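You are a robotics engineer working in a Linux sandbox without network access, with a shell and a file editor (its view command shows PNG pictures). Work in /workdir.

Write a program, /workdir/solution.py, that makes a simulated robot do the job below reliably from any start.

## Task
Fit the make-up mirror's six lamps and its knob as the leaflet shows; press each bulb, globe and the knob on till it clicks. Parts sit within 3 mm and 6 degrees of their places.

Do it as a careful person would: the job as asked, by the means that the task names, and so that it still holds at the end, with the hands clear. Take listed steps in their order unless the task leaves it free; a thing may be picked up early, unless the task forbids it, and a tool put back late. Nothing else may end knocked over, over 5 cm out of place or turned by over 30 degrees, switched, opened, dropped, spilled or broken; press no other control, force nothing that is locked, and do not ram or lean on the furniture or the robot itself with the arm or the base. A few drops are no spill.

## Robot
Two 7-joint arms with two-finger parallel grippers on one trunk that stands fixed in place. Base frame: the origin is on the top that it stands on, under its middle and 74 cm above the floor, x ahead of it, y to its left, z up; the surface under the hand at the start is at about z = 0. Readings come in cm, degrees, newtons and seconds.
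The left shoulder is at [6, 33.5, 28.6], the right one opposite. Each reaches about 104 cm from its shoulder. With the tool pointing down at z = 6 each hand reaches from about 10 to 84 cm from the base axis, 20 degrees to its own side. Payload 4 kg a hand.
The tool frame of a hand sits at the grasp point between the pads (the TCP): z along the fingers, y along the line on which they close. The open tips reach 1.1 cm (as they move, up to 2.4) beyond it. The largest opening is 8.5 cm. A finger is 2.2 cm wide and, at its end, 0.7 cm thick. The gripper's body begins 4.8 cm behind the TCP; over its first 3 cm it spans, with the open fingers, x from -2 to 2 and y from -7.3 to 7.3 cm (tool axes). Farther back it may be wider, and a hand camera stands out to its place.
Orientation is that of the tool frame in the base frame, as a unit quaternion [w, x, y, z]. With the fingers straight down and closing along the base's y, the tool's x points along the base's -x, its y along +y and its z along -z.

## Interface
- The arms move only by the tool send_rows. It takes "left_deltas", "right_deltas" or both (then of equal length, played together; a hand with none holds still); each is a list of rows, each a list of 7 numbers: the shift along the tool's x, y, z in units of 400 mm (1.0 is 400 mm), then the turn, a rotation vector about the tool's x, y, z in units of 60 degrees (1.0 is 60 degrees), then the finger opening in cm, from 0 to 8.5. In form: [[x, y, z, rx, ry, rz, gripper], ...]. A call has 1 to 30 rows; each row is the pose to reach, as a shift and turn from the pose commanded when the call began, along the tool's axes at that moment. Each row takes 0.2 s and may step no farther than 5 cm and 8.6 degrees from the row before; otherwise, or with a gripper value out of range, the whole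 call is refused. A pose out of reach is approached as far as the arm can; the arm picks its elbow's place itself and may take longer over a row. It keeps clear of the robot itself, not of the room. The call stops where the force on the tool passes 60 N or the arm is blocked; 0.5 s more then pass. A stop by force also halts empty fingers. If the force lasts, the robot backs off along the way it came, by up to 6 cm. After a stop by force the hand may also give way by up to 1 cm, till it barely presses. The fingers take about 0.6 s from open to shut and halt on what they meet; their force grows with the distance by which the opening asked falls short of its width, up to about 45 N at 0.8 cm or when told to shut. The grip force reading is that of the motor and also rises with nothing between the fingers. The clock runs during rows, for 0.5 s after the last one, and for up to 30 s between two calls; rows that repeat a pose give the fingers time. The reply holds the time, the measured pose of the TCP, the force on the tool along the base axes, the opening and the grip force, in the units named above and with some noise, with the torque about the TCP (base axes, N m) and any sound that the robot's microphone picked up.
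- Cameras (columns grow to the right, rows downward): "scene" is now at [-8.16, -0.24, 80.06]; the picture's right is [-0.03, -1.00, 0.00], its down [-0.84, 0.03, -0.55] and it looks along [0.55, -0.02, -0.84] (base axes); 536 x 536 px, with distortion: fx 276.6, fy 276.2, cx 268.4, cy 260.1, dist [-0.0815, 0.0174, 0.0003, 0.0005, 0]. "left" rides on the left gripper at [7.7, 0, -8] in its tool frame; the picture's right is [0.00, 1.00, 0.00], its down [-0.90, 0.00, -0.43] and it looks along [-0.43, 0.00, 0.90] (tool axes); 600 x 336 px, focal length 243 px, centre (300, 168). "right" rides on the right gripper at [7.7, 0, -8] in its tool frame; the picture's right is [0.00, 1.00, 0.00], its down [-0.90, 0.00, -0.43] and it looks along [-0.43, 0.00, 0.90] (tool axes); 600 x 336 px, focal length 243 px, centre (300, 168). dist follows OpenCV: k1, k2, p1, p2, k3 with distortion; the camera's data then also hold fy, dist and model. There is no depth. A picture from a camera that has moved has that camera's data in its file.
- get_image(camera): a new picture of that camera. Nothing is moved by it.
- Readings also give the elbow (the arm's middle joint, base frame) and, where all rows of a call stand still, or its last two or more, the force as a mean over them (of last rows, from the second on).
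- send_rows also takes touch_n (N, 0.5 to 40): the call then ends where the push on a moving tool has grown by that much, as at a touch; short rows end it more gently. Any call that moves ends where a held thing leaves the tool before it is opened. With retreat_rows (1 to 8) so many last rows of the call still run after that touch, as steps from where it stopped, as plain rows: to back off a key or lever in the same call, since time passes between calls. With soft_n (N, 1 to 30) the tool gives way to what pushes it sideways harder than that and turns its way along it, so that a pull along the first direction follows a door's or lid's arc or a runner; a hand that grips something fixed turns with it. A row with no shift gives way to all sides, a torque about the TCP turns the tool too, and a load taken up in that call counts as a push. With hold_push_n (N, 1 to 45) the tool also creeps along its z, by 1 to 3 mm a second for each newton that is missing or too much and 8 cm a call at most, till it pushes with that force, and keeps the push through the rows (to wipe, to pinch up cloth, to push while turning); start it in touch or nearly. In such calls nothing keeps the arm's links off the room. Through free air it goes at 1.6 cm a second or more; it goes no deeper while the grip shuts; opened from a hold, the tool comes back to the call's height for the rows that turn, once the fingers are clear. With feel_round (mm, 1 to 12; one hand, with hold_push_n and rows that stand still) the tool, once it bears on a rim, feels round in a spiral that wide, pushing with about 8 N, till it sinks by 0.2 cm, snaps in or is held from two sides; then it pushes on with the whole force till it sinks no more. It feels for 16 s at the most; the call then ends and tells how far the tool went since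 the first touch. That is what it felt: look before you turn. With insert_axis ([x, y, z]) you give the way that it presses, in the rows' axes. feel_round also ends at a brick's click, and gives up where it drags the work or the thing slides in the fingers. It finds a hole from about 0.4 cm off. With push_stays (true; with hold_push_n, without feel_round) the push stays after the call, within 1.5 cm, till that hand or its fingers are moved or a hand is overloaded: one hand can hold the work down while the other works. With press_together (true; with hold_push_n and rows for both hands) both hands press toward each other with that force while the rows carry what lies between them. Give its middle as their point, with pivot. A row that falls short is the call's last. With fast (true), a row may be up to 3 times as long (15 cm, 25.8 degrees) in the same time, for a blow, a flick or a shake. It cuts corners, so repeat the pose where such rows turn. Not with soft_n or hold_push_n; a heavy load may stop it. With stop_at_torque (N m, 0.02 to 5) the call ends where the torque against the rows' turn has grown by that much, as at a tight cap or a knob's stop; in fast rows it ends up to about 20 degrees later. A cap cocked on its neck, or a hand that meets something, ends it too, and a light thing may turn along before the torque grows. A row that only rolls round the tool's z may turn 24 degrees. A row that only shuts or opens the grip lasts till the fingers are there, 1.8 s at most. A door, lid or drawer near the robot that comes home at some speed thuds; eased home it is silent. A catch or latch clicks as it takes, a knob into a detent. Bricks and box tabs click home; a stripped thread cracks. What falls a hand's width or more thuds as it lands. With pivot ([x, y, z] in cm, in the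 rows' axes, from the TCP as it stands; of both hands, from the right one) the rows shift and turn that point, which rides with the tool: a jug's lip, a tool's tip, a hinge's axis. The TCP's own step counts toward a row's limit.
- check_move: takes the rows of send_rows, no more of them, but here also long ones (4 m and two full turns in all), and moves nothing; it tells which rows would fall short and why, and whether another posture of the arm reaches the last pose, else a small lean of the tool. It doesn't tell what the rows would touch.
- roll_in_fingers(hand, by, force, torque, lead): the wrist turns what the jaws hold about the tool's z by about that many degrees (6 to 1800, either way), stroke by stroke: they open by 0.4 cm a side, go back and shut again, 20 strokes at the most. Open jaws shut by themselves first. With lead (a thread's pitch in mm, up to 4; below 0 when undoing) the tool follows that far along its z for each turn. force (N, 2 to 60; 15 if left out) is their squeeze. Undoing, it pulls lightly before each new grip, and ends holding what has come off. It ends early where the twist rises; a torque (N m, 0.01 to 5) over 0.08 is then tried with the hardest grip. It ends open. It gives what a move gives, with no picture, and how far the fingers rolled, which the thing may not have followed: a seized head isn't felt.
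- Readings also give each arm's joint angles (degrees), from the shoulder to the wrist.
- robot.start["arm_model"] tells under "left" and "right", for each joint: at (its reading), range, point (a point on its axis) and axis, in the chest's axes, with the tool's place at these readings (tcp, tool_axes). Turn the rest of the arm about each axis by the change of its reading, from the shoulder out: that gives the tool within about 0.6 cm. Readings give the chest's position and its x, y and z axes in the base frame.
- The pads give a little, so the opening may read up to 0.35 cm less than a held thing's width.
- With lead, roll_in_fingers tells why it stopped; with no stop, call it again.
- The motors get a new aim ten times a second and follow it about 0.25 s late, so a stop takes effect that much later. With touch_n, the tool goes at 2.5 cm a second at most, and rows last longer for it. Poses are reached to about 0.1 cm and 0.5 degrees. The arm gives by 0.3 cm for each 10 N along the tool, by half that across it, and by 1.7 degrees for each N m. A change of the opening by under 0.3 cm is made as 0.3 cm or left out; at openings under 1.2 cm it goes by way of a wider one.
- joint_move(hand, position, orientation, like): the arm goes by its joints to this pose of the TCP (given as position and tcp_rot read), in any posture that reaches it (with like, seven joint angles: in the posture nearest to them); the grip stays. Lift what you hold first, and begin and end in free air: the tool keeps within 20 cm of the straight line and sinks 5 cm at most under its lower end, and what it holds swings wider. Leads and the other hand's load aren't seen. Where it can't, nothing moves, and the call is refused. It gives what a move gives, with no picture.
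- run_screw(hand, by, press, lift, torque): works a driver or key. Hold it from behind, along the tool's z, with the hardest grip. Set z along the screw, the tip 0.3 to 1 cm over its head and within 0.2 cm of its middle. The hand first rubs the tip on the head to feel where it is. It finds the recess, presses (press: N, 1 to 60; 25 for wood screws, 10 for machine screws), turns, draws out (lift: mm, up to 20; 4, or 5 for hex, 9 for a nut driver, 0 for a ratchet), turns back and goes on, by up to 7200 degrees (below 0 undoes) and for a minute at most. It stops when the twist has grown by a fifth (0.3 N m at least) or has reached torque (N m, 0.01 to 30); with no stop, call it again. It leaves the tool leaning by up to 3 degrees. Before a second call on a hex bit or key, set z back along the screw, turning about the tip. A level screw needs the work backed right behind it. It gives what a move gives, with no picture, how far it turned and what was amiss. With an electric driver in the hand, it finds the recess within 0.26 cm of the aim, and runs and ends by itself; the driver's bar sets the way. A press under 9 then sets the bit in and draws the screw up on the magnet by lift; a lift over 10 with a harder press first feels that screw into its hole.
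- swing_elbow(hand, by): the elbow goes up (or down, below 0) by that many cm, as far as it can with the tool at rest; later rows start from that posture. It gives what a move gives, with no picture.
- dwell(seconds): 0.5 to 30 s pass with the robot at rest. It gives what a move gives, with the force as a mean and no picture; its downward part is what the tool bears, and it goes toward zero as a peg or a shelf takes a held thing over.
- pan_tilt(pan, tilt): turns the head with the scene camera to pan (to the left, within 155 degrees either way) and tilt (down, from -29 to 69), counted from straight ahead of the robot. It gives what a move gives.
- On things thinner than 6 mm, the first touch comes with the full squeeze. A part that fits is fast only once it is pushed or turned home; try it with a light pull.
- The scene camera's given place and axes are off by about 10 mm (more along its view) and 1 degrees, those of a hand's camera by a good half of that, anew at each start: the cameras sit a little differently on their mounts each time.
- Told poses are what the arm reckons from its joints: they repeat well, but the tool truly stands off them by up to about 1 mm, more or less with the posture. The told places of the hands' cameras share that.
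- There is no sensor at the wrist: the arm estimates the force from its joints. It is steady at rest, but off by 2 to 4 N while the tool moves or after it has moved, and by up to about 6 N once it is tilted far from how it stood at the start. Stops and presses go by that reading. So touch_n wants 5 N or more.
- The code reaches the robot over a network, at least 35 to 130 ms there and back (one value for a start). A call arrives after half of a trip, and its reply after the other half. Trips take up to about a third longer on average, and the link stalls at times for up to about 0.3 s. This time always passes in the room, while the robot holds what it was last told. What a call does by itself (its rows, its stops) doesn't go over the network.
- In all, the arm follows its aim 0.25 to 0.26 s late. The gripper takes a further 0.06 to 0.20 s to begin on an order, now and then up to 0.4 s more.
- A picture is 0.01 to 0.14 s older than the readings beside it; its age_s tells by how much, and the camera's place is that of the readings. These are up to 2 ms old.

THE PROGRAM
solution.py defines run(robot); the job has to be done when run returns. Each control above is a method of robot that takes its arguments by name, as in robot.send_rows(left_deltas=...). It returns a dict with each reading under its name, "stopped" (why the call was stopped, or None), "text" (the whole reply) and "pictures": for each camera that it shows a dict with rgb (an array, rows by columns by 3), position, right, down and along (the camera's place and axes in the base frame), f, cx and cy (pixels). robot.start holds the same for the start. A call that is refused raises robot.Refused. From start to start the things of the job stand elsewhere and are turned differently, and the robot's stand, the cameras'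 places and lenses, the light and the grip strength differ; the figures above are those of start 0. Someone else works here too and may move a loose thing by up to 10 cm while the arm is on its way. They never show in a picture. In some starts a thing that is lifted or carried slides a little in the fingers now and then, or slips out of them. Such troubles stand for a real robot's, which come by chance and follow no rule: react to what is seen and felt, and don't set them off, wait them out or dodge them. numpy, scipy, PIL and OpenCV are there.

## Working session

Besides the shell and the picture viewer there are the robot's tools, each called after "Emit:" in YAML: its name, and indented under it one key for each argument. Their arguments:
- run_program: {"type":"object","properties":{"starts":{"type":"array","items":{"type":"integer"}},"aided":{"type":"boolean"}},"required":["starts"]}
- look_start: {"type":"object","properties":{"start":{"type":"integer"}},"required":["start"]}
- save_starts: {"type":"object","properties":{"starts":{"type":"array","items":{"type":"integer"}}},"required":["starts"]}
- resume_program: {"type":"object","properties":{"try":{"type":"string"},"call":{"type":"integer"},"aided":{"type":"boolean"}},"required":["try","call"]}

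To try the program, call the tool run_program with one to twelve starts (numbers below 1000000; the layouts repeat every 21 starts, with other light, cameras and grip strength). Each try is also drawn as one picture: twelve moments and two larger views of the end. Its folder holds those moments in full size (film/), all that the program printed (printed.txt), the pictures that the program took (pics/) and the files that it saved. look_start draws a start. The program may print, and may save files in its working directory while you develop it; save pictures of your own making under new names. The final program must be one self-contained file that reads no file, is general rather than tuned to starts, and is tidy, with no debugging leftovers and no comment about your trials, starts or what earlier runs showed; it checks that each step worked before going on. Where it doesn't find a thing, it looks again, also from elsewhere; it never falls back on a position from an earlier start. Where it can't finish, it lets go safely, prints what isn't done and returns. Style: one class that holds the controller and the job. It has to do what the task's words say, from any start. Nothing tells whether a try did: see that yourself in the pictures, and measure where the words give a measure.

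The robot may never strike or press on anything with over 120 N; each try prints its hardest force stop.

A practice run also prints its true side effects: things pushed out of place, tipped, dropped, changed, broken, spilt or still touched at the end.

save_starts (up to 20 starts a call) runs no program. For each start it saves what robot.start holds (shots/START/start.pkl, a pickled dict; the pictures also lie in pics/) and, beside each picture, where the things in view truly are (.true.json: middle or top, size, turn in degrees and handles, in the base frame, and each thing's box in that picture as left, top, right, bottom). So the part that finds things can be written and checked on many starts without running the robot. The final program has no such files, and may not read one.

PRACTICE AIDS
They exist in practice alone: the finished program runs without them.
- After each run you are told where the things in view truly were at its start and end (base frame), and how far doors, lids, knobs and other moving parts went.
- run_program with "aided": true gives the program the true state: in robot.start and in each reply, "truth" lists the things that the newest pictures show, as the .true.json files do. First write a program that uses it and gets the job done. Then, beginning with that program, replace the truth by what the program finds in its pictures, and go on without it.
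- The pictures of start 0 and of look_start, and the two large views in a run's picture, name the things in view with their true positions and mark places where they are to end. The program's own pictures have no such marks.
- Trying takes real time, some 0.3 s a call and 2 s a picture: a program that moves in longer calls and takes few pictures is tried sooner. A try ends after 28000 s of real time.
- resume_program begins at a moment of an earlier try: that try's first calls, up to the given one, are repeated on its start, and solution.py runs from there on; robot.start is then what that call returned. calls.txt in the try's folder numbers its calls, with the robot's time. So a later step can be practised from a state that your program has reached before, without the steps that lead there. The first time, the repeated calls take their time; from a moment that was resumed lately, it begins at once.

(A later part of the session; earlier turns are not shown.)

View /workdir/v/s.png

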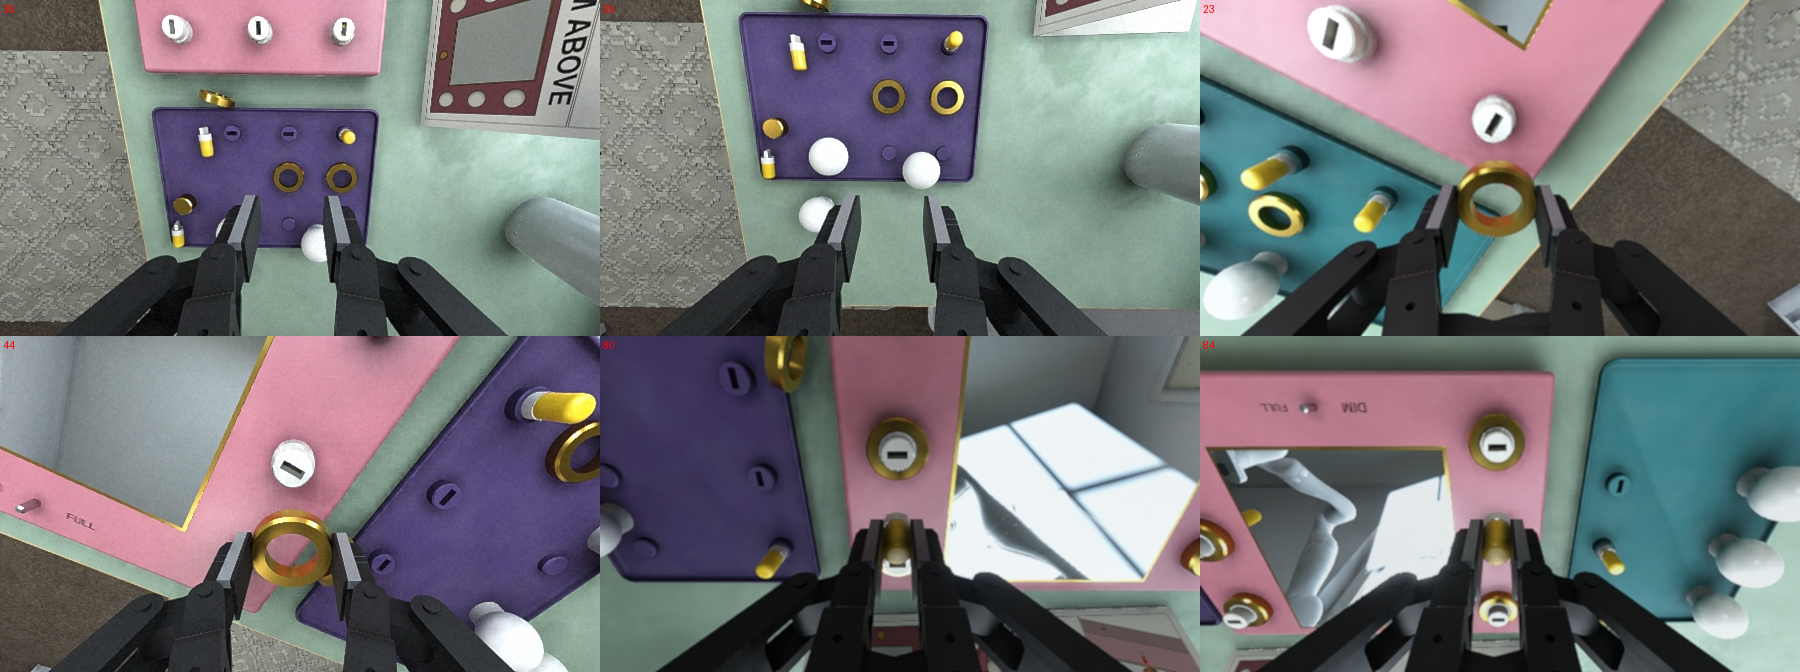

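Emit:
run_program:
  starts: [0,1,3,4,5,6,7,8,9,10,11,12]
  aided: true

```text
start 0: the program ran to its end; ended at 905 s after 617 calls; force stops 0; side effects: none; picture: runs/015_start0/film.png
truly, at the start (base frame, cm): lamp collar middle [36.4, -37.9, 1.0], turned 93.0 degrees; lamp collar middle [43.9, -37.5, 1.0], turned 93.0 degrees; lamp collar middle [51.4, -37.1, 1.0], turned 93.0 degrees; lamp collar middle [36.5, 25.5, 1.0], turned 90.0 degrees; lamp collar middle [45.4, 41.3, 0.5], turned -136.0 degrees; lamp collar middle [51.5, 25.5, 1.0], turned 90.0 degrees; plug-in bulb middle [36.1, -31.7, 2.6], turned -177.0 degrees; opal globe middle [36.8, -45.3, 3.2], turned 93.0 degrees; plug-in bulb middle [43.6, -31.3, 2.6], turned -177.0 degrees; opal globe middle [44.3, -44.9, 3.2], turned 93.0 degrees; plug-in bulb middle [51.1, -30.9, 2.6], turned -177.0 degrees; opal globe middle [51.8, -44.5, 3.2], turned 93.0 degrees; plug-in bulb middle [29.1, 27.0, 0.8], turned 75.0 degrees; opal globe middle [37.2, 42.5, 2.7], turned -60.0 degrees; plug-in bulb middle [56.7, 18.5, 1.3], turned -172.0 degrees; opal globe middle [44.6, 26.5, 3.2], turned -81.0 degrees
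truly, at the end (base frame, cm): lamp collar middle [38.1, -19.7, 3.7], turned 124.0 degrees; lamp collar middle [46.9, -19.7, 3.7], turned 123.0 degrees; lamp collar middle [56.0, -19.7, 3.7], turned 107.0 degrees; lamp collar middle [38.0, 7.7, 3.7], turned 75.0 degrees; lamp collar middle [47.0, 7.6, 3.7], turned 180.0 degrees; lamp collar middle [56.0, 7.6, 3.7], turned 75.0 degrees; opal globe middle [38.0, -19.7, 6.9], turned 137.0 degrees; opal globe middle [47.0, -19.7, 6.9], turned 123.0 degrees; opal globe middle [56.0, -19.7, 6.9], turned 123.0 degrees; opal globe middle [38.0, 7.7, 6.9], turned -119.0 degrees; opal globe middle [47.0, 7.7, 6.9], turned -96.0 degrees; opal globe middle [56.0, 7.7, 6.9], turned -178.0 degrees; dimmer knob middle [58.6, -6.0, 4.1], turned 59.0 degrees; teal tray middle [46.9, -38.4, 0.8], turned 93.0 degrees; purple tray middle [46.8, 26.5, 0.8], turned 90.0 degrees
trying again: the fingers did not close properly on the bulb
all six lamps and the knob are fitted
t 904.9 calls 617 clicks 13

start 1: the program ran to its end; ended at 1253 s after 834 calls; force stops 1, the hardest at 60 N; side effects: none; picture: runs/015_start1/film.png
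truly, at the start (base frame, cm): lamp collar middle [36.5, -37.5, 1.0], turned 90.0 degrees; lamp collar middle [44.0, -37.5, 1.0], turned 90.0 degrees; lamp collar middle [51.5, -37.5, 1.0], turned 90.0 degrees; lamp collar middle [50.9, 25.2, 1.0], turned -34.0 degrees; lamp collar middle [42.5, 24.6, 1.0], turned 118.0 degrees; lamp collar middle [44.0, 33.1, 1.0], turned -59.0 degrees; plug-in bulb middle [36.5, -31.3, 2.6], turned 180.0 degrees; opal globe middle [36.5, -44.9, 3.2], turned 90.0 degrees; plug-in bulb middle [44.0, -31.3, 2.6], turned 180.0 degrees; opal globe middle [44.0, -44.9, 3.2], turned 90.0 degrees; plug-in bulb middle [51.5, -31.3, 2.6], turned 180.0 degrees; opal globe middle [51.5, -44.9, 3.2], turned 90.0 degrees; plug-in bulb middle [34.3, 22.5, 1.3], turned -149.0 degrees; opal globe middle [58.8, 23.1, 3.2], turned 2.0 degrees; plug-in bulb middle [53.0, 17.1, 1.3], turned -107.0 degrees; opal globe middle [36.2, 41.3, 2.7], turned -74.0 degrees
truly, at the end (base frame, cm): lamp collar middle [38.0, -19.7, 3.7], turned 120.0 degrees; lamp collar middle [46.9, -19.7, 3.7], turned 120.0 degrees; lamp collar middle [55.9, -19.7, 3.7], turned 105.0 degrees; lamp collar middle [56.0, 7.6, 3.7], turned -49.0 degrees; lamp collar middle [38.0, 7.6, 3.7], turned 88.0 degrees; lamp collar middle [47.0, 7.6, 3.7], turned -89.0 degrees; opal globe middle [37.9, -19.7, 6.9], turned 136.0 degrees; opal globe middle [46.9, -19.8, 6.9], turned 120.0 degrees; opal globe middle [55.9, -19.8, 6.9], turned 119.0 degrees; opal globe middle [56.0, 7.6, 6.9], turned -13.0 degrees; opal globe middle [47.0, 7.6, 6.9], turned -120.0 degrees; plug-in bulb middle [42.2, 26.3, 1.3], turned 151.0 degrees; opal globe middle [53.7, 34.3, 3.2], turned 133.0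 degrees; dimmer knob middle [58.6, -6.1, 4.1], turned 86.0 degrees; teal tray middle [46.9, -38.5, 0.8], turned 90.0 degrees; purple tray middle [47.0, 26.5, 0.8], turned 90.0 degrees
trying again: the fingers did not get down beside the bulb
trying again: the fingers did not get down beside the bulb
trying again: the fingers did not get down beside the bulb
trying again: the fingers did not get down beside the bulb
trying again: the fingers did not close properly on the bulb
trying again: the fingers did not close properly on the bulb
trying again: the fingers did not close properly on the bulb
trying again: the fingers did not close properly on the bulb
trying again: the fingers did not close properly on the bulb
trying again: the fingers did not close properly on the bulb
trying again: the fingers did not close properly on the bulb
trying again: the fingers did not close properly on the bulb
trying again: the fingers did not close properly on the bulb
trying again: the fingers did not close properly on the bulb
not fitted: 1 x bulb, 1 x globe
t 1253.0 calls 834 clicks 11

start 3: the program ran to its end; ended at 1306 s after 839 calls; force stops 0; side effects: none; picture: runs/015_start3/film.png
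truly, at the start (base frame, cm): lamp collar middle [36.5, -37.5, 1.0], turned 90.0 degrees; lamp collar middle [44.0, -37.5, 1.0], turned 90.0 degrees; lamp collar middle [51.5, -37.5, 1.0], turned 90.0 degrees; lamp collar middle [46.1, 23.3, 1.0], turned -67.0 degrees; lamp collar middle [39.5, 41.3, 0.5], turned -126.0 degrees; lamp collar middle [57.6, 25.7, 1.0], turned 20.0 degrees; plug-in bulb middle [36.5, -31.3, 2.6], turned -180.0 degrees; opal globe middle [36.5, -44.9, 3.2], turned 90.0 degrees; plug-in bulb middle [44.0, -31.3, 2.6], turned 180.0 degrees; opal globe middle [44.0, -44.9, 3.2], turned 90.0 degrees; plug-in bulb middle [51.5, -31.3, 2.6], turned -180.0 degrees; opal globe middle [51.5, -44.9, 3.2], turned 90.0 degrees; plug-in bulb middle [20.8, 21.7, 0.8], turned 11.0 degrees; opal globe middle [36.5, 32.9, 3.2], turned 90.0 degrees; plug-in bulb middle [59.1, 19.1, 1.3], turned 109.0 degrees; opal globe middle [44.0, 32.9, 3.2], turned 90.0 degrees
truly, at the end (base frame, cm): lamp collar middle [38.0, -19.6, 3.7], turned 120.0 degrees; lamp collar middle [47.0, -19.7, 3.7], turned 120.0 degrees; lamp collar middle [56.0, -19.7, 3.7], turned 105.0 degrees; lamp collar middle [38.0, 7.6, 3.7], turned -95.0 degrees; lamp collar middle [47.0, 7.6, 3.7], turned -172.0 degrees; lamp collar middle [56.0, 7.6, 3.7], turned 3.0 degrees; opal globe middle [38.0, -19.7, 6.9], turned 135.0 degrees; opal globe middle [47.0, -19.7, 6.9], turned 117.0 degrees; opal globe middle [56.0, -19.7, 6.9], turned 120.0 degrees; plug-in bulb middle [17.8, 20.4, 0.8], turned -156.0 degrees; opal globe middle [47.0, 7.7, 6.9], turned -45.0 degrees; opal globe middle [56.0, 7.7, 6.9], turned 60.0 degrees; opal globe middle [48.0, 40.9, 2.7], turned -70.0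 degrees; dimmer knob middle [58.6, -6.0, 4.1], turned 40.0 degrees; teal tray middle [46.9, -38.5, 0.8], turned 90.0 degrees; purple tray middle [47.0, 26.5, 0.8], turned 90.0 degrees
trying again: the collar is not where it was
trying again: the fingers did not close properly on the bulb
trying again: the fingers did not close properly on the bulb
trying again: the fingers did not close properly on the bulb
trying again: the fingers did not close properly on the bulb
trying again: the fingers did not close properly on the bulb
not fitted: 1 x bulb, 1 x globe
t 1305.9 calls 839 clicks 11

start 4: the program ran to its end; ended at 881 s after 584 calls; force stops 0; side effects: none; picture: runs/015_start4/film.png
truly, at the start (base frame, cm): lamp collar middle [36.5, -27.5, 1.0], turned 90.0 degrees; lamp collar middle [44.0, -27.5, 1.0], turned 90.0 degrees; lamp collar middle [51.5, -27.5, 1.0], turned 90.0 degrees; lamp collar middle [44.2, 42.8, 1.0], turned -4.0 degrees; lamp collar middle [44.0, 35.5, 1.0], turned 90.0 degrees; lamp collar middle [51.5, 35.5, 1.0], turned 90.0 degrees; plug-in bulb middle [36.5, -21.3, 2.6], turned -180.0 degrees; opal globe middle [36.5, -34.9, 3.2], turned 90.0 degrees; plug-in bulb middle [44.0, -21.3, 2.6], turned 180.0 degrees; opal globe middle [44.0, -34.9, 3.2], turned 90.0 degrees; plug-in bulb middle [51.5, -21.3, 2.6], turned -180.0 degrees; opal globe middle [51.5, -34.9, 3.2], turned 90.0 degrees; plug-in bulb middle [26.8, 34.1, 0.8], turned 117.0 degrees; opal globe middle [36.5, 42.9, 3.2], turned 90.0 degrees; plug-in bulb middle [40.9, 27.9, 1.3], turned -134.0 degrees; opal globe middle [41.3, 51.0, 2.7], turned -43.0 degrees
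truly, at the end (base frame, cm): lamp collar middle [38.0, -9.7, 3.7], turned 105.0 degrees; lamp collar middle [47.0, -9.6, 3.7], turned 105.0 degrees; lamp collar middle [55.9, -9.6, 3.7], turned 105.0 degrees; lamp collar middle [47.0, 17.7, 3.7], turned -34.0 degrees; lamp collar middle [38.0, 17.6, 3.7], turned 60.0 degrees; lamp collar middle [56.0, 17.8, 3.7], turned 75.0 degrees; opal globe middle [38.0, -9.7, 6.9], turned 135.0 degrees; opal globe middle [47.0, -9.7, 6.9], turned 120.0 degrees; opal globe middle [56.0, -9.7, 6.9], turned 120.0 degrees; opal globe middle [38.0, 17.7, 6.9], turned 45.0 degrees; opal globe middle [47.0, 17.7, 6.9], turned -89.0 degrees; opal globe middle [56.0, 17.7, 6.9], turned 70.0 degrees; dimmer knob middle [58.6, 4.0, 4.1], turned -43.0 degrees; purple tray middle [47.0, 36.5, 0.8], turned 90.0 degrees; teal tray middle [46.9, -28.5, 0.8], turned 90.0 degrees
trying again: the globe is not where it was
all six lamps and the knob are fitted
t 880.8 calls 584 clicks 13

start 5: the program ran to its end; ended at 1131 s after 748 calls; force stops 0; side effects: none; picture: runs/015_start5/film.png
truly, at the start (base frame, cm): lamp collar middle [36.4, -32.5, 1.0], turned 89.0 degrees; lamp collar middle [43.9, -32.6, 1.0], turned 89.0 degrees; lamp collar middle [51.4, -32.7, 1.0], turned 89.0 degrees; lamp collar middle [39.2, 45.6, 0.5], turned -115.0 degrees; lamp collar middle [44.0, 30.5, 1.0], turned 90.0 degrees; lamp collar middle [57.5, 29.0, 1.0], turned 66.0 degrees; plug-in bulb middle [36.5, -26.3, 2.6], turned 179.0 degrees; opal globe middle [36.3, -39.9, 3.2], turned 89.0 degrees; plug-in bulb middle [44.0, -26.4, 2.6], turned 179.0 degrees; opal globe middle [43.8, -40.0, 3.2], turned 89.0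 degrees; plug-in bulb middle [51.5, -26.5, 2.6], turned 179.0 degrees; opal globe middle [51.3, -40.1, 3.2], turned 89.0 degrees; plug-in bulb middle [22.3, 32.6, 0.8], turned 155.0 degrees; opal globe middle [36.5, 37.9, 3.2], turned 90.0 degrees; plug-in bulb middle [48.3, 24.3, 1.3], turned 114.0 degrees; opal globe middle [36.9, 28.8, 3.2], turned -95.0 degrees
truly, at the end (base frame, cm): lamp collar middle [38.0, -14.6, 3.7], turned 119.0 degrees; lamp collar middle [47.0, -14.7, 3.7], turned 120.0 degrees; lamp collar middle [56.1, -14.6, 3.7], turned 105.0 degrees; lamp collar middle [38.0, 12.7, 3.7], turned -174.0 degrees; lamp collar middle [46.9, 12.7, 3.7], turned 75.0 degrees; lamp collar middle [56.0, 12.6, 3.7], turned 46.0 degrees; opal globe middle [38.0, -14.7, 6.9], turned 136.0 degrees; opal globe middle [47.0, -14.7, 6.9], turned 120.0 degrees; opal globe middle [56.0, -14.7, 6.9], turned 120.0 degrees; opal globe middle [38.0, 12.7, 6.9], turned 45.0 degrees; opal globe middle [47.0, 12.7, 6.9], turned -117.0 degrees; opal globe middle [56.0, 12.7, 6.9], turned 177.0 degrees; dimmer knob middle [58.6, -1.0, 4.1], turned 167.0 degrees; teal tray middle [46.8, -33.6, 0.8], turned 89.0 degrees; purple tray middle [47.0, 31.5, 0.8], turned 90.0 degrees
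trying again: the fingers did not close properly on the bulb
trying again: the fingers did not close properly on the bulb
trying again: the fingers did not close properly on the bulb
trying again: the bulb slipped out of the left hand
trying again: the fingers did not close properly on the bulb
all six lamps and the knob are fitted
t 1130.7 calls 748 clicks 13

start 6: the program ran to its end; ended at 1429 s after 966 calls; force stops 0; side effects: none; picture: runs/015_start6/film.png
truly, at the start (base frame, cm): lamp collar middle [36.5, -37.5, 1.0], turned 90.0 degrees; lamp collar middle [44.0, -37.5, 1.0], turned 90.0 degrees; lamp collar middle [51.5, -37.5, 1.0], turned 90.0 degrees; lamp collar middle [36.5, 25.5, 1.0], turned 90.0 degrees; lamp collar middle [44.0, 25.5, 1.0], turned 90.0 degrees; lamp collar middle [54.5, 34.4, 1.0], turned 56.0 degrees; plug-in bulb middle [36.5, -31.3, 2.6], turned 180.0 degrees; opal globe middle [36.5, -44.9, 3.2], turned 90.0 degrees; plug-in bulb middle [44.0, -31.3, 2.6], turned 180.0 degrees; opal globe middle [44.0, -44.9, 3.2], turned 90.0 degrees; plug-in bulb middle [51.5, -31.3, 2.6], turned 180.0 degrees; opal globe middle [51.5, -44.9, 3.2], turned 90.0 degrees; plug-in bulb middle [36.5, 19.3, 2.6], turned 180.0 degrees; opal globe middle [36.5, 32.9, 3.2], turned 90.0 degrees; plug-in bulb middle [63.7, 20.0, 0.8], turned 12.0 degrees; opal globe middle [44.0, 32.9, 3.2], turned 90.0 degrees
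truly, at the end (base frame, cm): lamp collar middle [38.1, -19.7, 3.7], turned 120.0 degrees; lamp collar middle [47.0, -19.6, 3.7], turned 121.0 degrees; lamp collar middle [56.1, -19.6, 3.7], turned 105.0 degrees; lamp collar middle [38.0, 7.7, 3.7], turned 75.0 degrees; lamp collar middle [47.0, 7.7, 3.7], turned 75.0 degrees; lamp collar middle [56.1, 7.7, 3.7], turned 26.0 degrees; opal globe middle [38.0, -19.7, 6.9], turned 135.0 degrees; opal globe middle [47.0, -19.7, 6.9], turned 120.0 degrees; opal globe middle [56.0, -19.7, 6.9], turned 120.0 degrees; opal globe middle [38.0, 7.7, 6.9], turned 44.0 degrees; opal globe middle [56.0, 7.7, 6.9], turned 60.0 degrees; opal globe middle [47.0, 7.7, 6.9], turned -131.0 degrees; dimmer knob middle [58.6, -6.0, 4.1], turned 78.0 degrees; teal tray middle [46.9, -38.5, 0.8], turned 90.0 degrees; purple tray middle [46.1, 26.5, 0.8], turned 89.0 degrees
trying again: the bulb is not where it was
trying again: the bulb is not where it was
trying again: the bulb is not where it was
trying again: the bulb is not in its seat
trying again: the fingers did not close properly on the bulb
trying again: the fingers did not close properly on the bulb
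trying again: the fingers did not close properly on the bulb
trying again: the fingers did not close properly on the bulb
trying again: the fingers did not close properly on the bulb
trying again: the fingers did not close properly on the bulb
all six lamps and the knob are fitted
t 1428.9 calls 966 clicks 13

start 7: the program ran to its end; ended at 2003 s after 1155 calls; force stops 0; side effects: none; picture: runs/015_start7/film.png
truly, at the start (base frame, cm): lamp collar middle [37.2, -38.1, 1.0], turned 90.0 degrees; lamp collar middle [44.7, -38.1, 1.0], turned 90.0 degrees; lamp collar middle [52.2, -38.0, 1.0], turned 90.0 degrees; lamp collar middle [44.1, 32.9, 1.0], turned 115.0 degrees; lamp collar middle [38.6, 40.6, 0.5], turned -149.0 degrees; lamp collar middle [46.0, 41.3, 0.5], turned -20.0 degrees; plug-in bulb middle [29.2, -45.2, 0.8], turned -69.0 degrees; opal globe middle [37.2, -45.5, 3.2], turned 90.0 degrees; plug-in bulb middle [44.7, -31.9, 2.6], turned -180.0 degrees; opal globe middle [44.7, -45.5, 3.2], turned 90.0 degrees; plug-in bulb middle [52.2, -31.8, 2.6], turned -180.0 degrees; opal globe middle [52.2, -45.4, 3.2], turned 90.0 degrees; plug-in bulb middle [36.5, 19.3, 2.6], turned 180.0 degrees; opal globe middle [36.5, 32.9, 3.2], turned 90.0 degrees; plug-in bulb middle [60.3, 30.7, 1.3], turned -29.0 degrees; opal globe middle [56.7, 41.1, 2.7], turned -77.0 degrees
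truly, at the end (base frame, cm): lamp collar middle [38.0, -19.6, 3.7], turned 120.0 degrees; lamp collar middle [47.0, -19.7, 3.7], turned 120.0 degrees; lamp collar middle [56.0, -19.7, 3.7], turned 105.0 degrees; lamp collar middle [46.9, 7.6, 3.7], turned 84.0 degrees; lamp collar middle [37.9, 7.6, 3.7], turned 166.0 degrees; lamp collar middle [56.0, 7.6, 3.7], turned -65.0 degrees; opal globe middle [38.0, -19.7, 6.9], turned 134.0 degrees; opal globe middle [47.0, -19.7, 6.9], turned 123.0 degrees; opal globe middle [56.0, -19.7, 6.9], turned 120.0 degrees; opal globe middle [38.0, 7.7, 6.9], turned 45.0 degrees; plug-in bulb middle [47.0, 7.7, 6.3], turned 86.0 degrees; opal globe middle [56.0, 7.7, 6.9], turned -108.0 degrees; opal globe middle [48.5, 23.3, 3.0], turned 70.0 degrees; dimmer knob middle [58.6, -6.1, 4.1], turned 74.0 degrees; teal tray middle [47.7, -39.1, 0.8], turned 90.0 degrees; purple tray middle [47.0, 26.5, 0.8], turned 90.0 degrees
trying again: the collar is not where it was
trying again: the globe would not go in
trying again: the globe would not go in
trying again: the globe would not go in
trying again: the globe would not go in
trying again: the globe would not go in
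trying again: the globe would not go in
trying again: the globe would not go in
trying again: the globe would not go in
trying again: the globe has moved
trying again: the globe would not go in
trying again: the globe would not go in
trying again: the globe would not go in
trying again: the fingers did not close properly on the globe
trying again: the fingers did not close properly on the globe
trying again: the fingers did not close properly on the globe
not fitted: 1 x globe
t 2003.2 calls 1155 clicks 12

start 8: the program ran to its end; ended at 839 s after 571 calls; force stops 0; side effects: none; picture: runs/015_start8/film.png
truly, at the start (base frame, cm): lamp collar middle [36.5, -37.5, 1.0], turned 90.0 degrees; lamp collar middle [44.0, -37.5, 1.0], turned 90.0 degrees; lamp collar middle [51.5, -37.5, 1.0], turned 90.0 degrees; lamp collar middle [35.2, 24.0, 1.0], turned 14.0 degrees; lamp collar middle [36.6, 33.1, 1.0], turned -178.0 degrees; lamp collar middle [51.5, 25.5, 1.0], turned 90.0 degrees; plug-in bulb middle [36.5, -31.3, 2.6], turned 180.0 degrees; opal globe middle [36.5, -44.9, 3.2], turned 90.0 degrees; plug-in bulb middle [44.0, -31.3, 2.6], turned 180.0 degrees; opal globe middle [44.0, -44.9, 3.2], turned 90.0 degrees; plug-in bulb middle [51.5, -31.3, 2.6], turned 180.0 degrees; opal globe middle [51.5, -44.9, 3.2], turned 90.0 degrees; plug-in bulb middle [36.5, 19.3, 2.6], turned 180.0 degrees; opal globe middle [54.4, 41.2, 2.7], turned 93.0 degrees; plug-in bulb middle [40.7, 20.4, 1.3], turned -80.0 degrees; opal globe middle [44.6, 41.2, 2.7], turned 11.0 degrees
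truly, at the end (base frame, cm): lamp collar middle [38.0, -19.7, 3.7], turned 111.0 degrees; lamp collar middle [46.9, -19.7, 3.7], turned 120.0 degrees; lamp collar middle [56.0, -19.6, 3.7], turned 105.0 degrees; lamp collar middle [38.0, 7.7, 3.7], turned -2.0 degrees; lamp collar middle [47.1, 7.8, 3.7], turned 165.0 degrees; lamp collar middle [56.0, 7.6, 3.7], turned 75.0 degrees; opal globe middle [38.0, -19.7, 6.9], turned 142.0 degrees; opal globe middle [47.0, -19.7, 6.9], turned 120.0 degrees; opal globe middle [56.0, -19.7, 6.9], turned 120.0 degrees; opal globe middle [47.0, 7.7, 6.9], turned 47.0 degrees; opal globe middle [38.0, 7.7, 6.9], turned -34.0 degrees; opal globe middle [56.0, 7.7, 6.9], turned -75.0 degrees; dimmer knob middle [58.6, -6.0, 4.1], turned 165.0 degrees; teal tray middle [46.9, -38.5, 0.8], turned 90.0 degrees; purple tray middle [47.0, 26.5, 0.8], turned 90.0 degrees
all six lamps and the knob are fitted
t 839.1 calls 571 clicks 13

start 9: the program ran to its end; ended at 841 s after 560 calls; force stops 0; side effects: none; picture: runs/015_start9/film.png
truly, at the start (base frame, cm): lamp collar middle [37.7, -37.5, 1.0], turned 88.0 degrees; lamp collar middle [45.2, -37.8, 1.0], turned 88.0 degrees; lamp collar middle [52.7, -38.2, 1.0], turned 88.0 degrees; lamp collar middle [44.0, 25.8, 1.0], turned 165.0 degrees; lamp collar middle [55.8, 41.3, 0.5], turned -7.0 degrees; lamp collar middle [51.5, 25.5, 1.0], turned 90.0 degrees; plug-in bulb middle [38.0, -31.3, 2.6], turned 178.0 degrees; opal globe middle [37.4, -44.9, 3.2], turned 88.0 degrees; plug-in bulb middle [45.4, -31.7, 2.6], turned 178.0 degrees; opal globe middle [44.9, -45.2, 3.2], turned 88.0 degrees; plug-in bulb middle [52.9, -32.0, 2.6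], turned 178.0 degrees; opal globe middle [52.4, -45.6, 3.2], turned 88.0 degrees; plug-in bulb middle [26.6, 24.0, 0.8], turned 167.0 degrees; opal globe middle [36.5, 32.9, 3.2], turned 90.0 degrees; plug-in bulb middle [55.3, 20.0, 1.3], turned 62.0 degrees; opal globe middle [42.6, 41.3, 2.7], turned -91.0 degrees
truly, at the end (base frame, cm): lamp collar middle [38.0, -19.6, 3.7], turned 118.0 degrees; lamp collar middle [47.0, -19.6, 3.7], turned 118.0 degrees; lamp collar middle [56.0, -19.7, 3.7], turned 104.0 degrees; lamp collar middle [38.0, 7.7, 3.7], turned 135.0 degrees; lamp collar middle [55.9, 7.7, 3.7], turned -37.0 degrees; lamp collar middle [47.0, 7.7, 3.7], turned 75.0 degrees; opal globe middle [38.0, -19.7, 6.9], turned 133.0 degrees; opal globe middle [47.0, -19.7, 6.9], turned 119.0 degrees; opal globe middle [56.0, -19.7, 6.9], turned 121.0 degrees; opal globe middle [38.0, 7.7, 6.9], turned 44.0 degrees; opal globe middle [47.0, 7.7, 6.9], turned -145.0 degrees; opal globe middle [56.0, 7.7, 6.9], turned -78.0 degrees; dimmer knob middle [58.6, -6.0, 4.1], turned 60.0 degrees; teal tray middle [48.0, -39.0, 0.8], turned 88.0 degrees; purple tray middle [47.0, 26.5, 0.8], turned 90.0 degrees
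all six lamps and the knob are fitted
t 840.8 calls 560 clicks 13

start 10: the program ran to its end; ended at 1089 s after 727 calls; force stops 0; side effects: none; picture: runs/015_start10/film.png
truly, at the start (base frame, cm): lamp collar middle [37.2, -37.5, 1.0], turned 91.0 degrees; lamp collar middle [44.7, -37.4, 1.0], turned 91.0 degrees; lamp collar middle [52.2, -37.3, 1.0], turned 91.0 degrees; lamp collar middle [36.5, 25.5, 1.0], turned 90.0 degrees; lamp collar middle [44.0, 25.5, 1.0], turned 90.0 degrees; lamp collar middle [50.2, 25.5, 1.0], turned 12.0 degrees; plug-in bulb middle [37.1, -31.3, 2.6], turned -179.0 degrees; opal globe middle [37.3, -44.9, 3.2], turned 91.0 degrees; plug-in bulb middle [44.6, -31.2, 2.6], turned -179.0 degrees; opal globe middle [44.8, -44.8, 3.2], turned 91.0 degrees; plug-in bulb middle [52.1, -31.1, 2.6], turned -179.0 degrees; opal globe middle [52.3, -44.7, 3.2], turned 91.0 degrees; plug-in bulb middle [30.4, 23.5, 0.8], turned 146.0 degrees; opal globe middle [43.9, 41.1, 2.7], turned -120.0 degrees; plug-in bulb middle [33.8, 34.5, 1.3], turned 158.0 degrees; opal globe middle [44.0, 32.9, 3.2], turned 90.0 degrees
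truly, at the end (base frame, cm): lamp collar middle [38.0, -19.7, 3.7], turned 120.0 degrees; lamp collar middle [47.1, -19.7, 3.7], turned 120.0 degrees; lamp collar middle [56.0, -19.7, 3.7], turned 105.0 degrees; lamp collar middle [38.0, 7.7, 3.7], turned 75.0 degrees; lamp collar middle [47.0, 7.6, 3.7], turned 75.0 degrees; lamp collar middle [56.0, 7.6, 3.7], turned -4.0 degrees; opal globe middle [47.0, -19.7, 6.9], turned 136.0 degrees; opal globe middle [56.0, -19.7, 6.9], turned 121.0 degrees; opal globe middle [52.3, -44.7, 3.2], turned 91.0 degrees; plug-in bulb middle [30.4, 23.5, 0.8], turned 146.0 degrees; opal globe middle [43.9, 41.1, 2.7], turned -120.0 degrees; plug-in bulb middle [33.4, 34.5, 1.3], turned -10.0 degrees; opal globe middle [38.0, -19.7, 6.9], turned 29.0 degrees; plug-in bulb middle [52.0, 14.1, 1.2], turned -8.0 degrees; opal globe middle [57.0, 32.6, 3.2], turned -31.0 degrees; dimmer knob middle [58.6, -6.0, 4.1], turned -159.0 degrees
trying again: the fingers did not close properly on the bulb
trying again: the fingers did not close properly on the bulb
trying again: the fingers did not close properly on the bulb
trying again: the bulb slipped out of the left hand
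trying again: the fingers did not close properly on the bulb
trying again: something is in the way of the bulb
trying again: the fingers did not get down beside the bulb
trying again: something is in the way of the bulb
trying again: something is in the way of the bulb
trying again: something is in the way of the bulb
trying again: something is in the way of the bulb
trying again: the fingers did not close properly on the bulb
trying again: something is in the way of the bulb
trying again: something is in the way of the bulb
trying again: something is in the way of the bulb
trying again: something is in the way of the bulb
trying again: something is in the way of the bulb
not fitted: 3 x bulb, 3 x globe
t 1088.8 calls 727 clicks 7

start 11: the program ran to its end; ended at 938 s after 608 calls; force stops 0; side effects: none; picture: runs/015_start11/film.png
truly, at the start (base frame, cm): lamp collar middle [38.0, -27.9, 1.0], turned 89.0 degrees; lamp collar middle [45.5, -28.0, 1.0], turned 89.0 degrees; lamp collar middle [53.0, -28.1, 1.0], turned 89.0 degrees; lamp collar middle [43.5, 36.2, 1.0], turned 118.0 degrees; lamp collar middle [58.8, 37.7, 1.0], turned -30.0 degrees; lamp collar middle [51.5, 35.5, 1.0], turned 90.0 degrees; plug-in bulb middle [38.1, -21.7, 2.6], turned 179.0 degrees; opal globe middle [37.9, -35.3, 3.2], turned 89.0 degrees; plug-in bulb middle [45.6, -21.8, 2.6], turned 179.0 degrees; opal globe middle [45.4, -35.4, 3.2], turned 89.0 degrees; plug-in bulb middle [53.1, -21.9, 2.6], turned 179.0 degrees; opal globe middle [52.9, -35.5, 3.2], turned 89.0 degrees; plug-in bulb middle [27.8, 32.6, 0.8], turned 149.0 degrees; opal globe middle [36.5, 42.9, 3.2], turned 90.0 degrees; plug-in bulb middle [45.9, 30.8, 1.3], turned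 4.0 degrees; opal globe middle [44.0, 42.9, 3.2], turned 90.0 degrees
truly, at the end (base frame, cm): lamp collar middle [38.0, -9.6, 3.7], turned 119.0 degrees; lamp collar middle [47.0, -9.6, 3.7], turned 119.0 degrees; lamp collar middle [56.0, -9.6, 3.7], turned 104.0 degrees; lamp collar middle [38.0, 17.6, 3.7], turned 88.0 degrees; lamp collar middle [56.1, 17.7, 3.7], turned -46.0 degrees; lamp collar middle [47.0, 17.7, 3.7], turned 60.0 degrees; opal globe middle [38.0, -9.7, 6.9], turned 134.0 degrees; opal globe middle [47.0, -9.7, 6.9], turned 118.0 degrees; opal globe middle [56.0, -9.7, 6.9], turned 115.0 degrees; opal globe middle [38.0, 17.7, 6.9], turned 45.0 degrees; opal globe middle [47.0, 17.7, 6.9], turned 60.0 degrees; opal globe middle [56.0, 17.7, 6.9], turned -142.0 degrees; dimmer knob middle [58.6, 4.0, 4.1], turned 23.0 degrees; purple tray middle [47.0, 36.5, 0.8], turned 90.0 degrees; teal tray middle [48.3, -29.1, 0.8], turned 89.0 degrees
all six lamps and the knob are fitted
t 937.6 calls 608 clicks 13

start 12: the program ran to its end; ended at 868 s after 554 calls; force stops 0; side effects: none; picture: runs/015_start12/film.png
truly, at the start (base frame, cm): lamp collar middle [36.1, -38.6, 1.0], turned 91.0 degrees; lamp collar middle [43.6, -38.5, 1.0], turned 91.0 degrees; lamp collar middle [51.1, -38.5, 1.0], turned 91.0 degrees; lamp collar middle [39.2, 41.3, 0.5], turned -10.0 degrees; lamp collar middle [58.5, 41.3, 0.5], turned 70.0 degrees; lamp collar middle [34.7, 25.4, 1.0], turned 2.0 degrees; plug-in bulb middle [36.0, -32.4, 2.6], turned -179.0 degrees; opal globe middle [36.2, -46.0, 3.2], turned 91.0 degrees; plug-in bulb middle [43.5, -32.3, 2.6], turned -179.0 degrees; opal globe middle [43.7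, -45.9, 3.2], turned 91.0 degrees; plug-in bulb middle [51.0, -32.3, 2.6], turned -179.0 degrees; opal globe middle [51.2, -45.9, 3.2], turned 91.0 degrees; plug-in bulb middle [36.5, 19.3, 2.6], turned 180.0 degrees; opal globe middle [36.5, 32.9, 3.2], turned 90.0 degrees; plug-in bulb middle [55.2, 17.1, 1.3], turned -83.0 degrees; opal globe middle [44.6, 27.9, 3.2], turned -16.0 degrees
truly, at the end (base frame, cm): lamp collar middle [38.0, -19.6, 3.7], turned 120.0 degrees; lamp collar middle [47.0, -19.6, 3.7], turned 120.0 degrees; lamp collar middle [56.1, -19.7, 3.7], turned 105.0 degrees; lamp collar middle [47.0, 7.6, 3.7], turned -55.0 degrees; lamp collar middle [56.0, 7.6, 3.7], turned 39.0 degrees; lamp collar middle [38.0, 7.6, 3.7], turned -29.0 degrees; opal globe middle [38.0, -19.7, 6.9], turned 135.0 degrees; opal globe middle [47.0, -19.7, 6.9], turned 120.0 degrees; opal globe middle [56.0, -19.7, 6.9], turned 120.0 degrees; opal globe middle [38.0, 7.7, 6.9], turned 45.0 degrees; opal globe middle [47.0, 7.7, 6.9], turned -45.0 degrees; opal globe middle [56.0, 7.7, 6.9], turned 169.0 degrees; dimmer knob middle [58.6, -6.0, 4.1], turned 148.0 degrees; teal tray middle [46.5, -39.5, 0.8], turned 91.0 degrees; purple tray middle [47.0, 26.5, 0.8], turned 90.0 degrees
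all six lamps and the knob are fitted
t 867.5 calls 554 clicks 13
```

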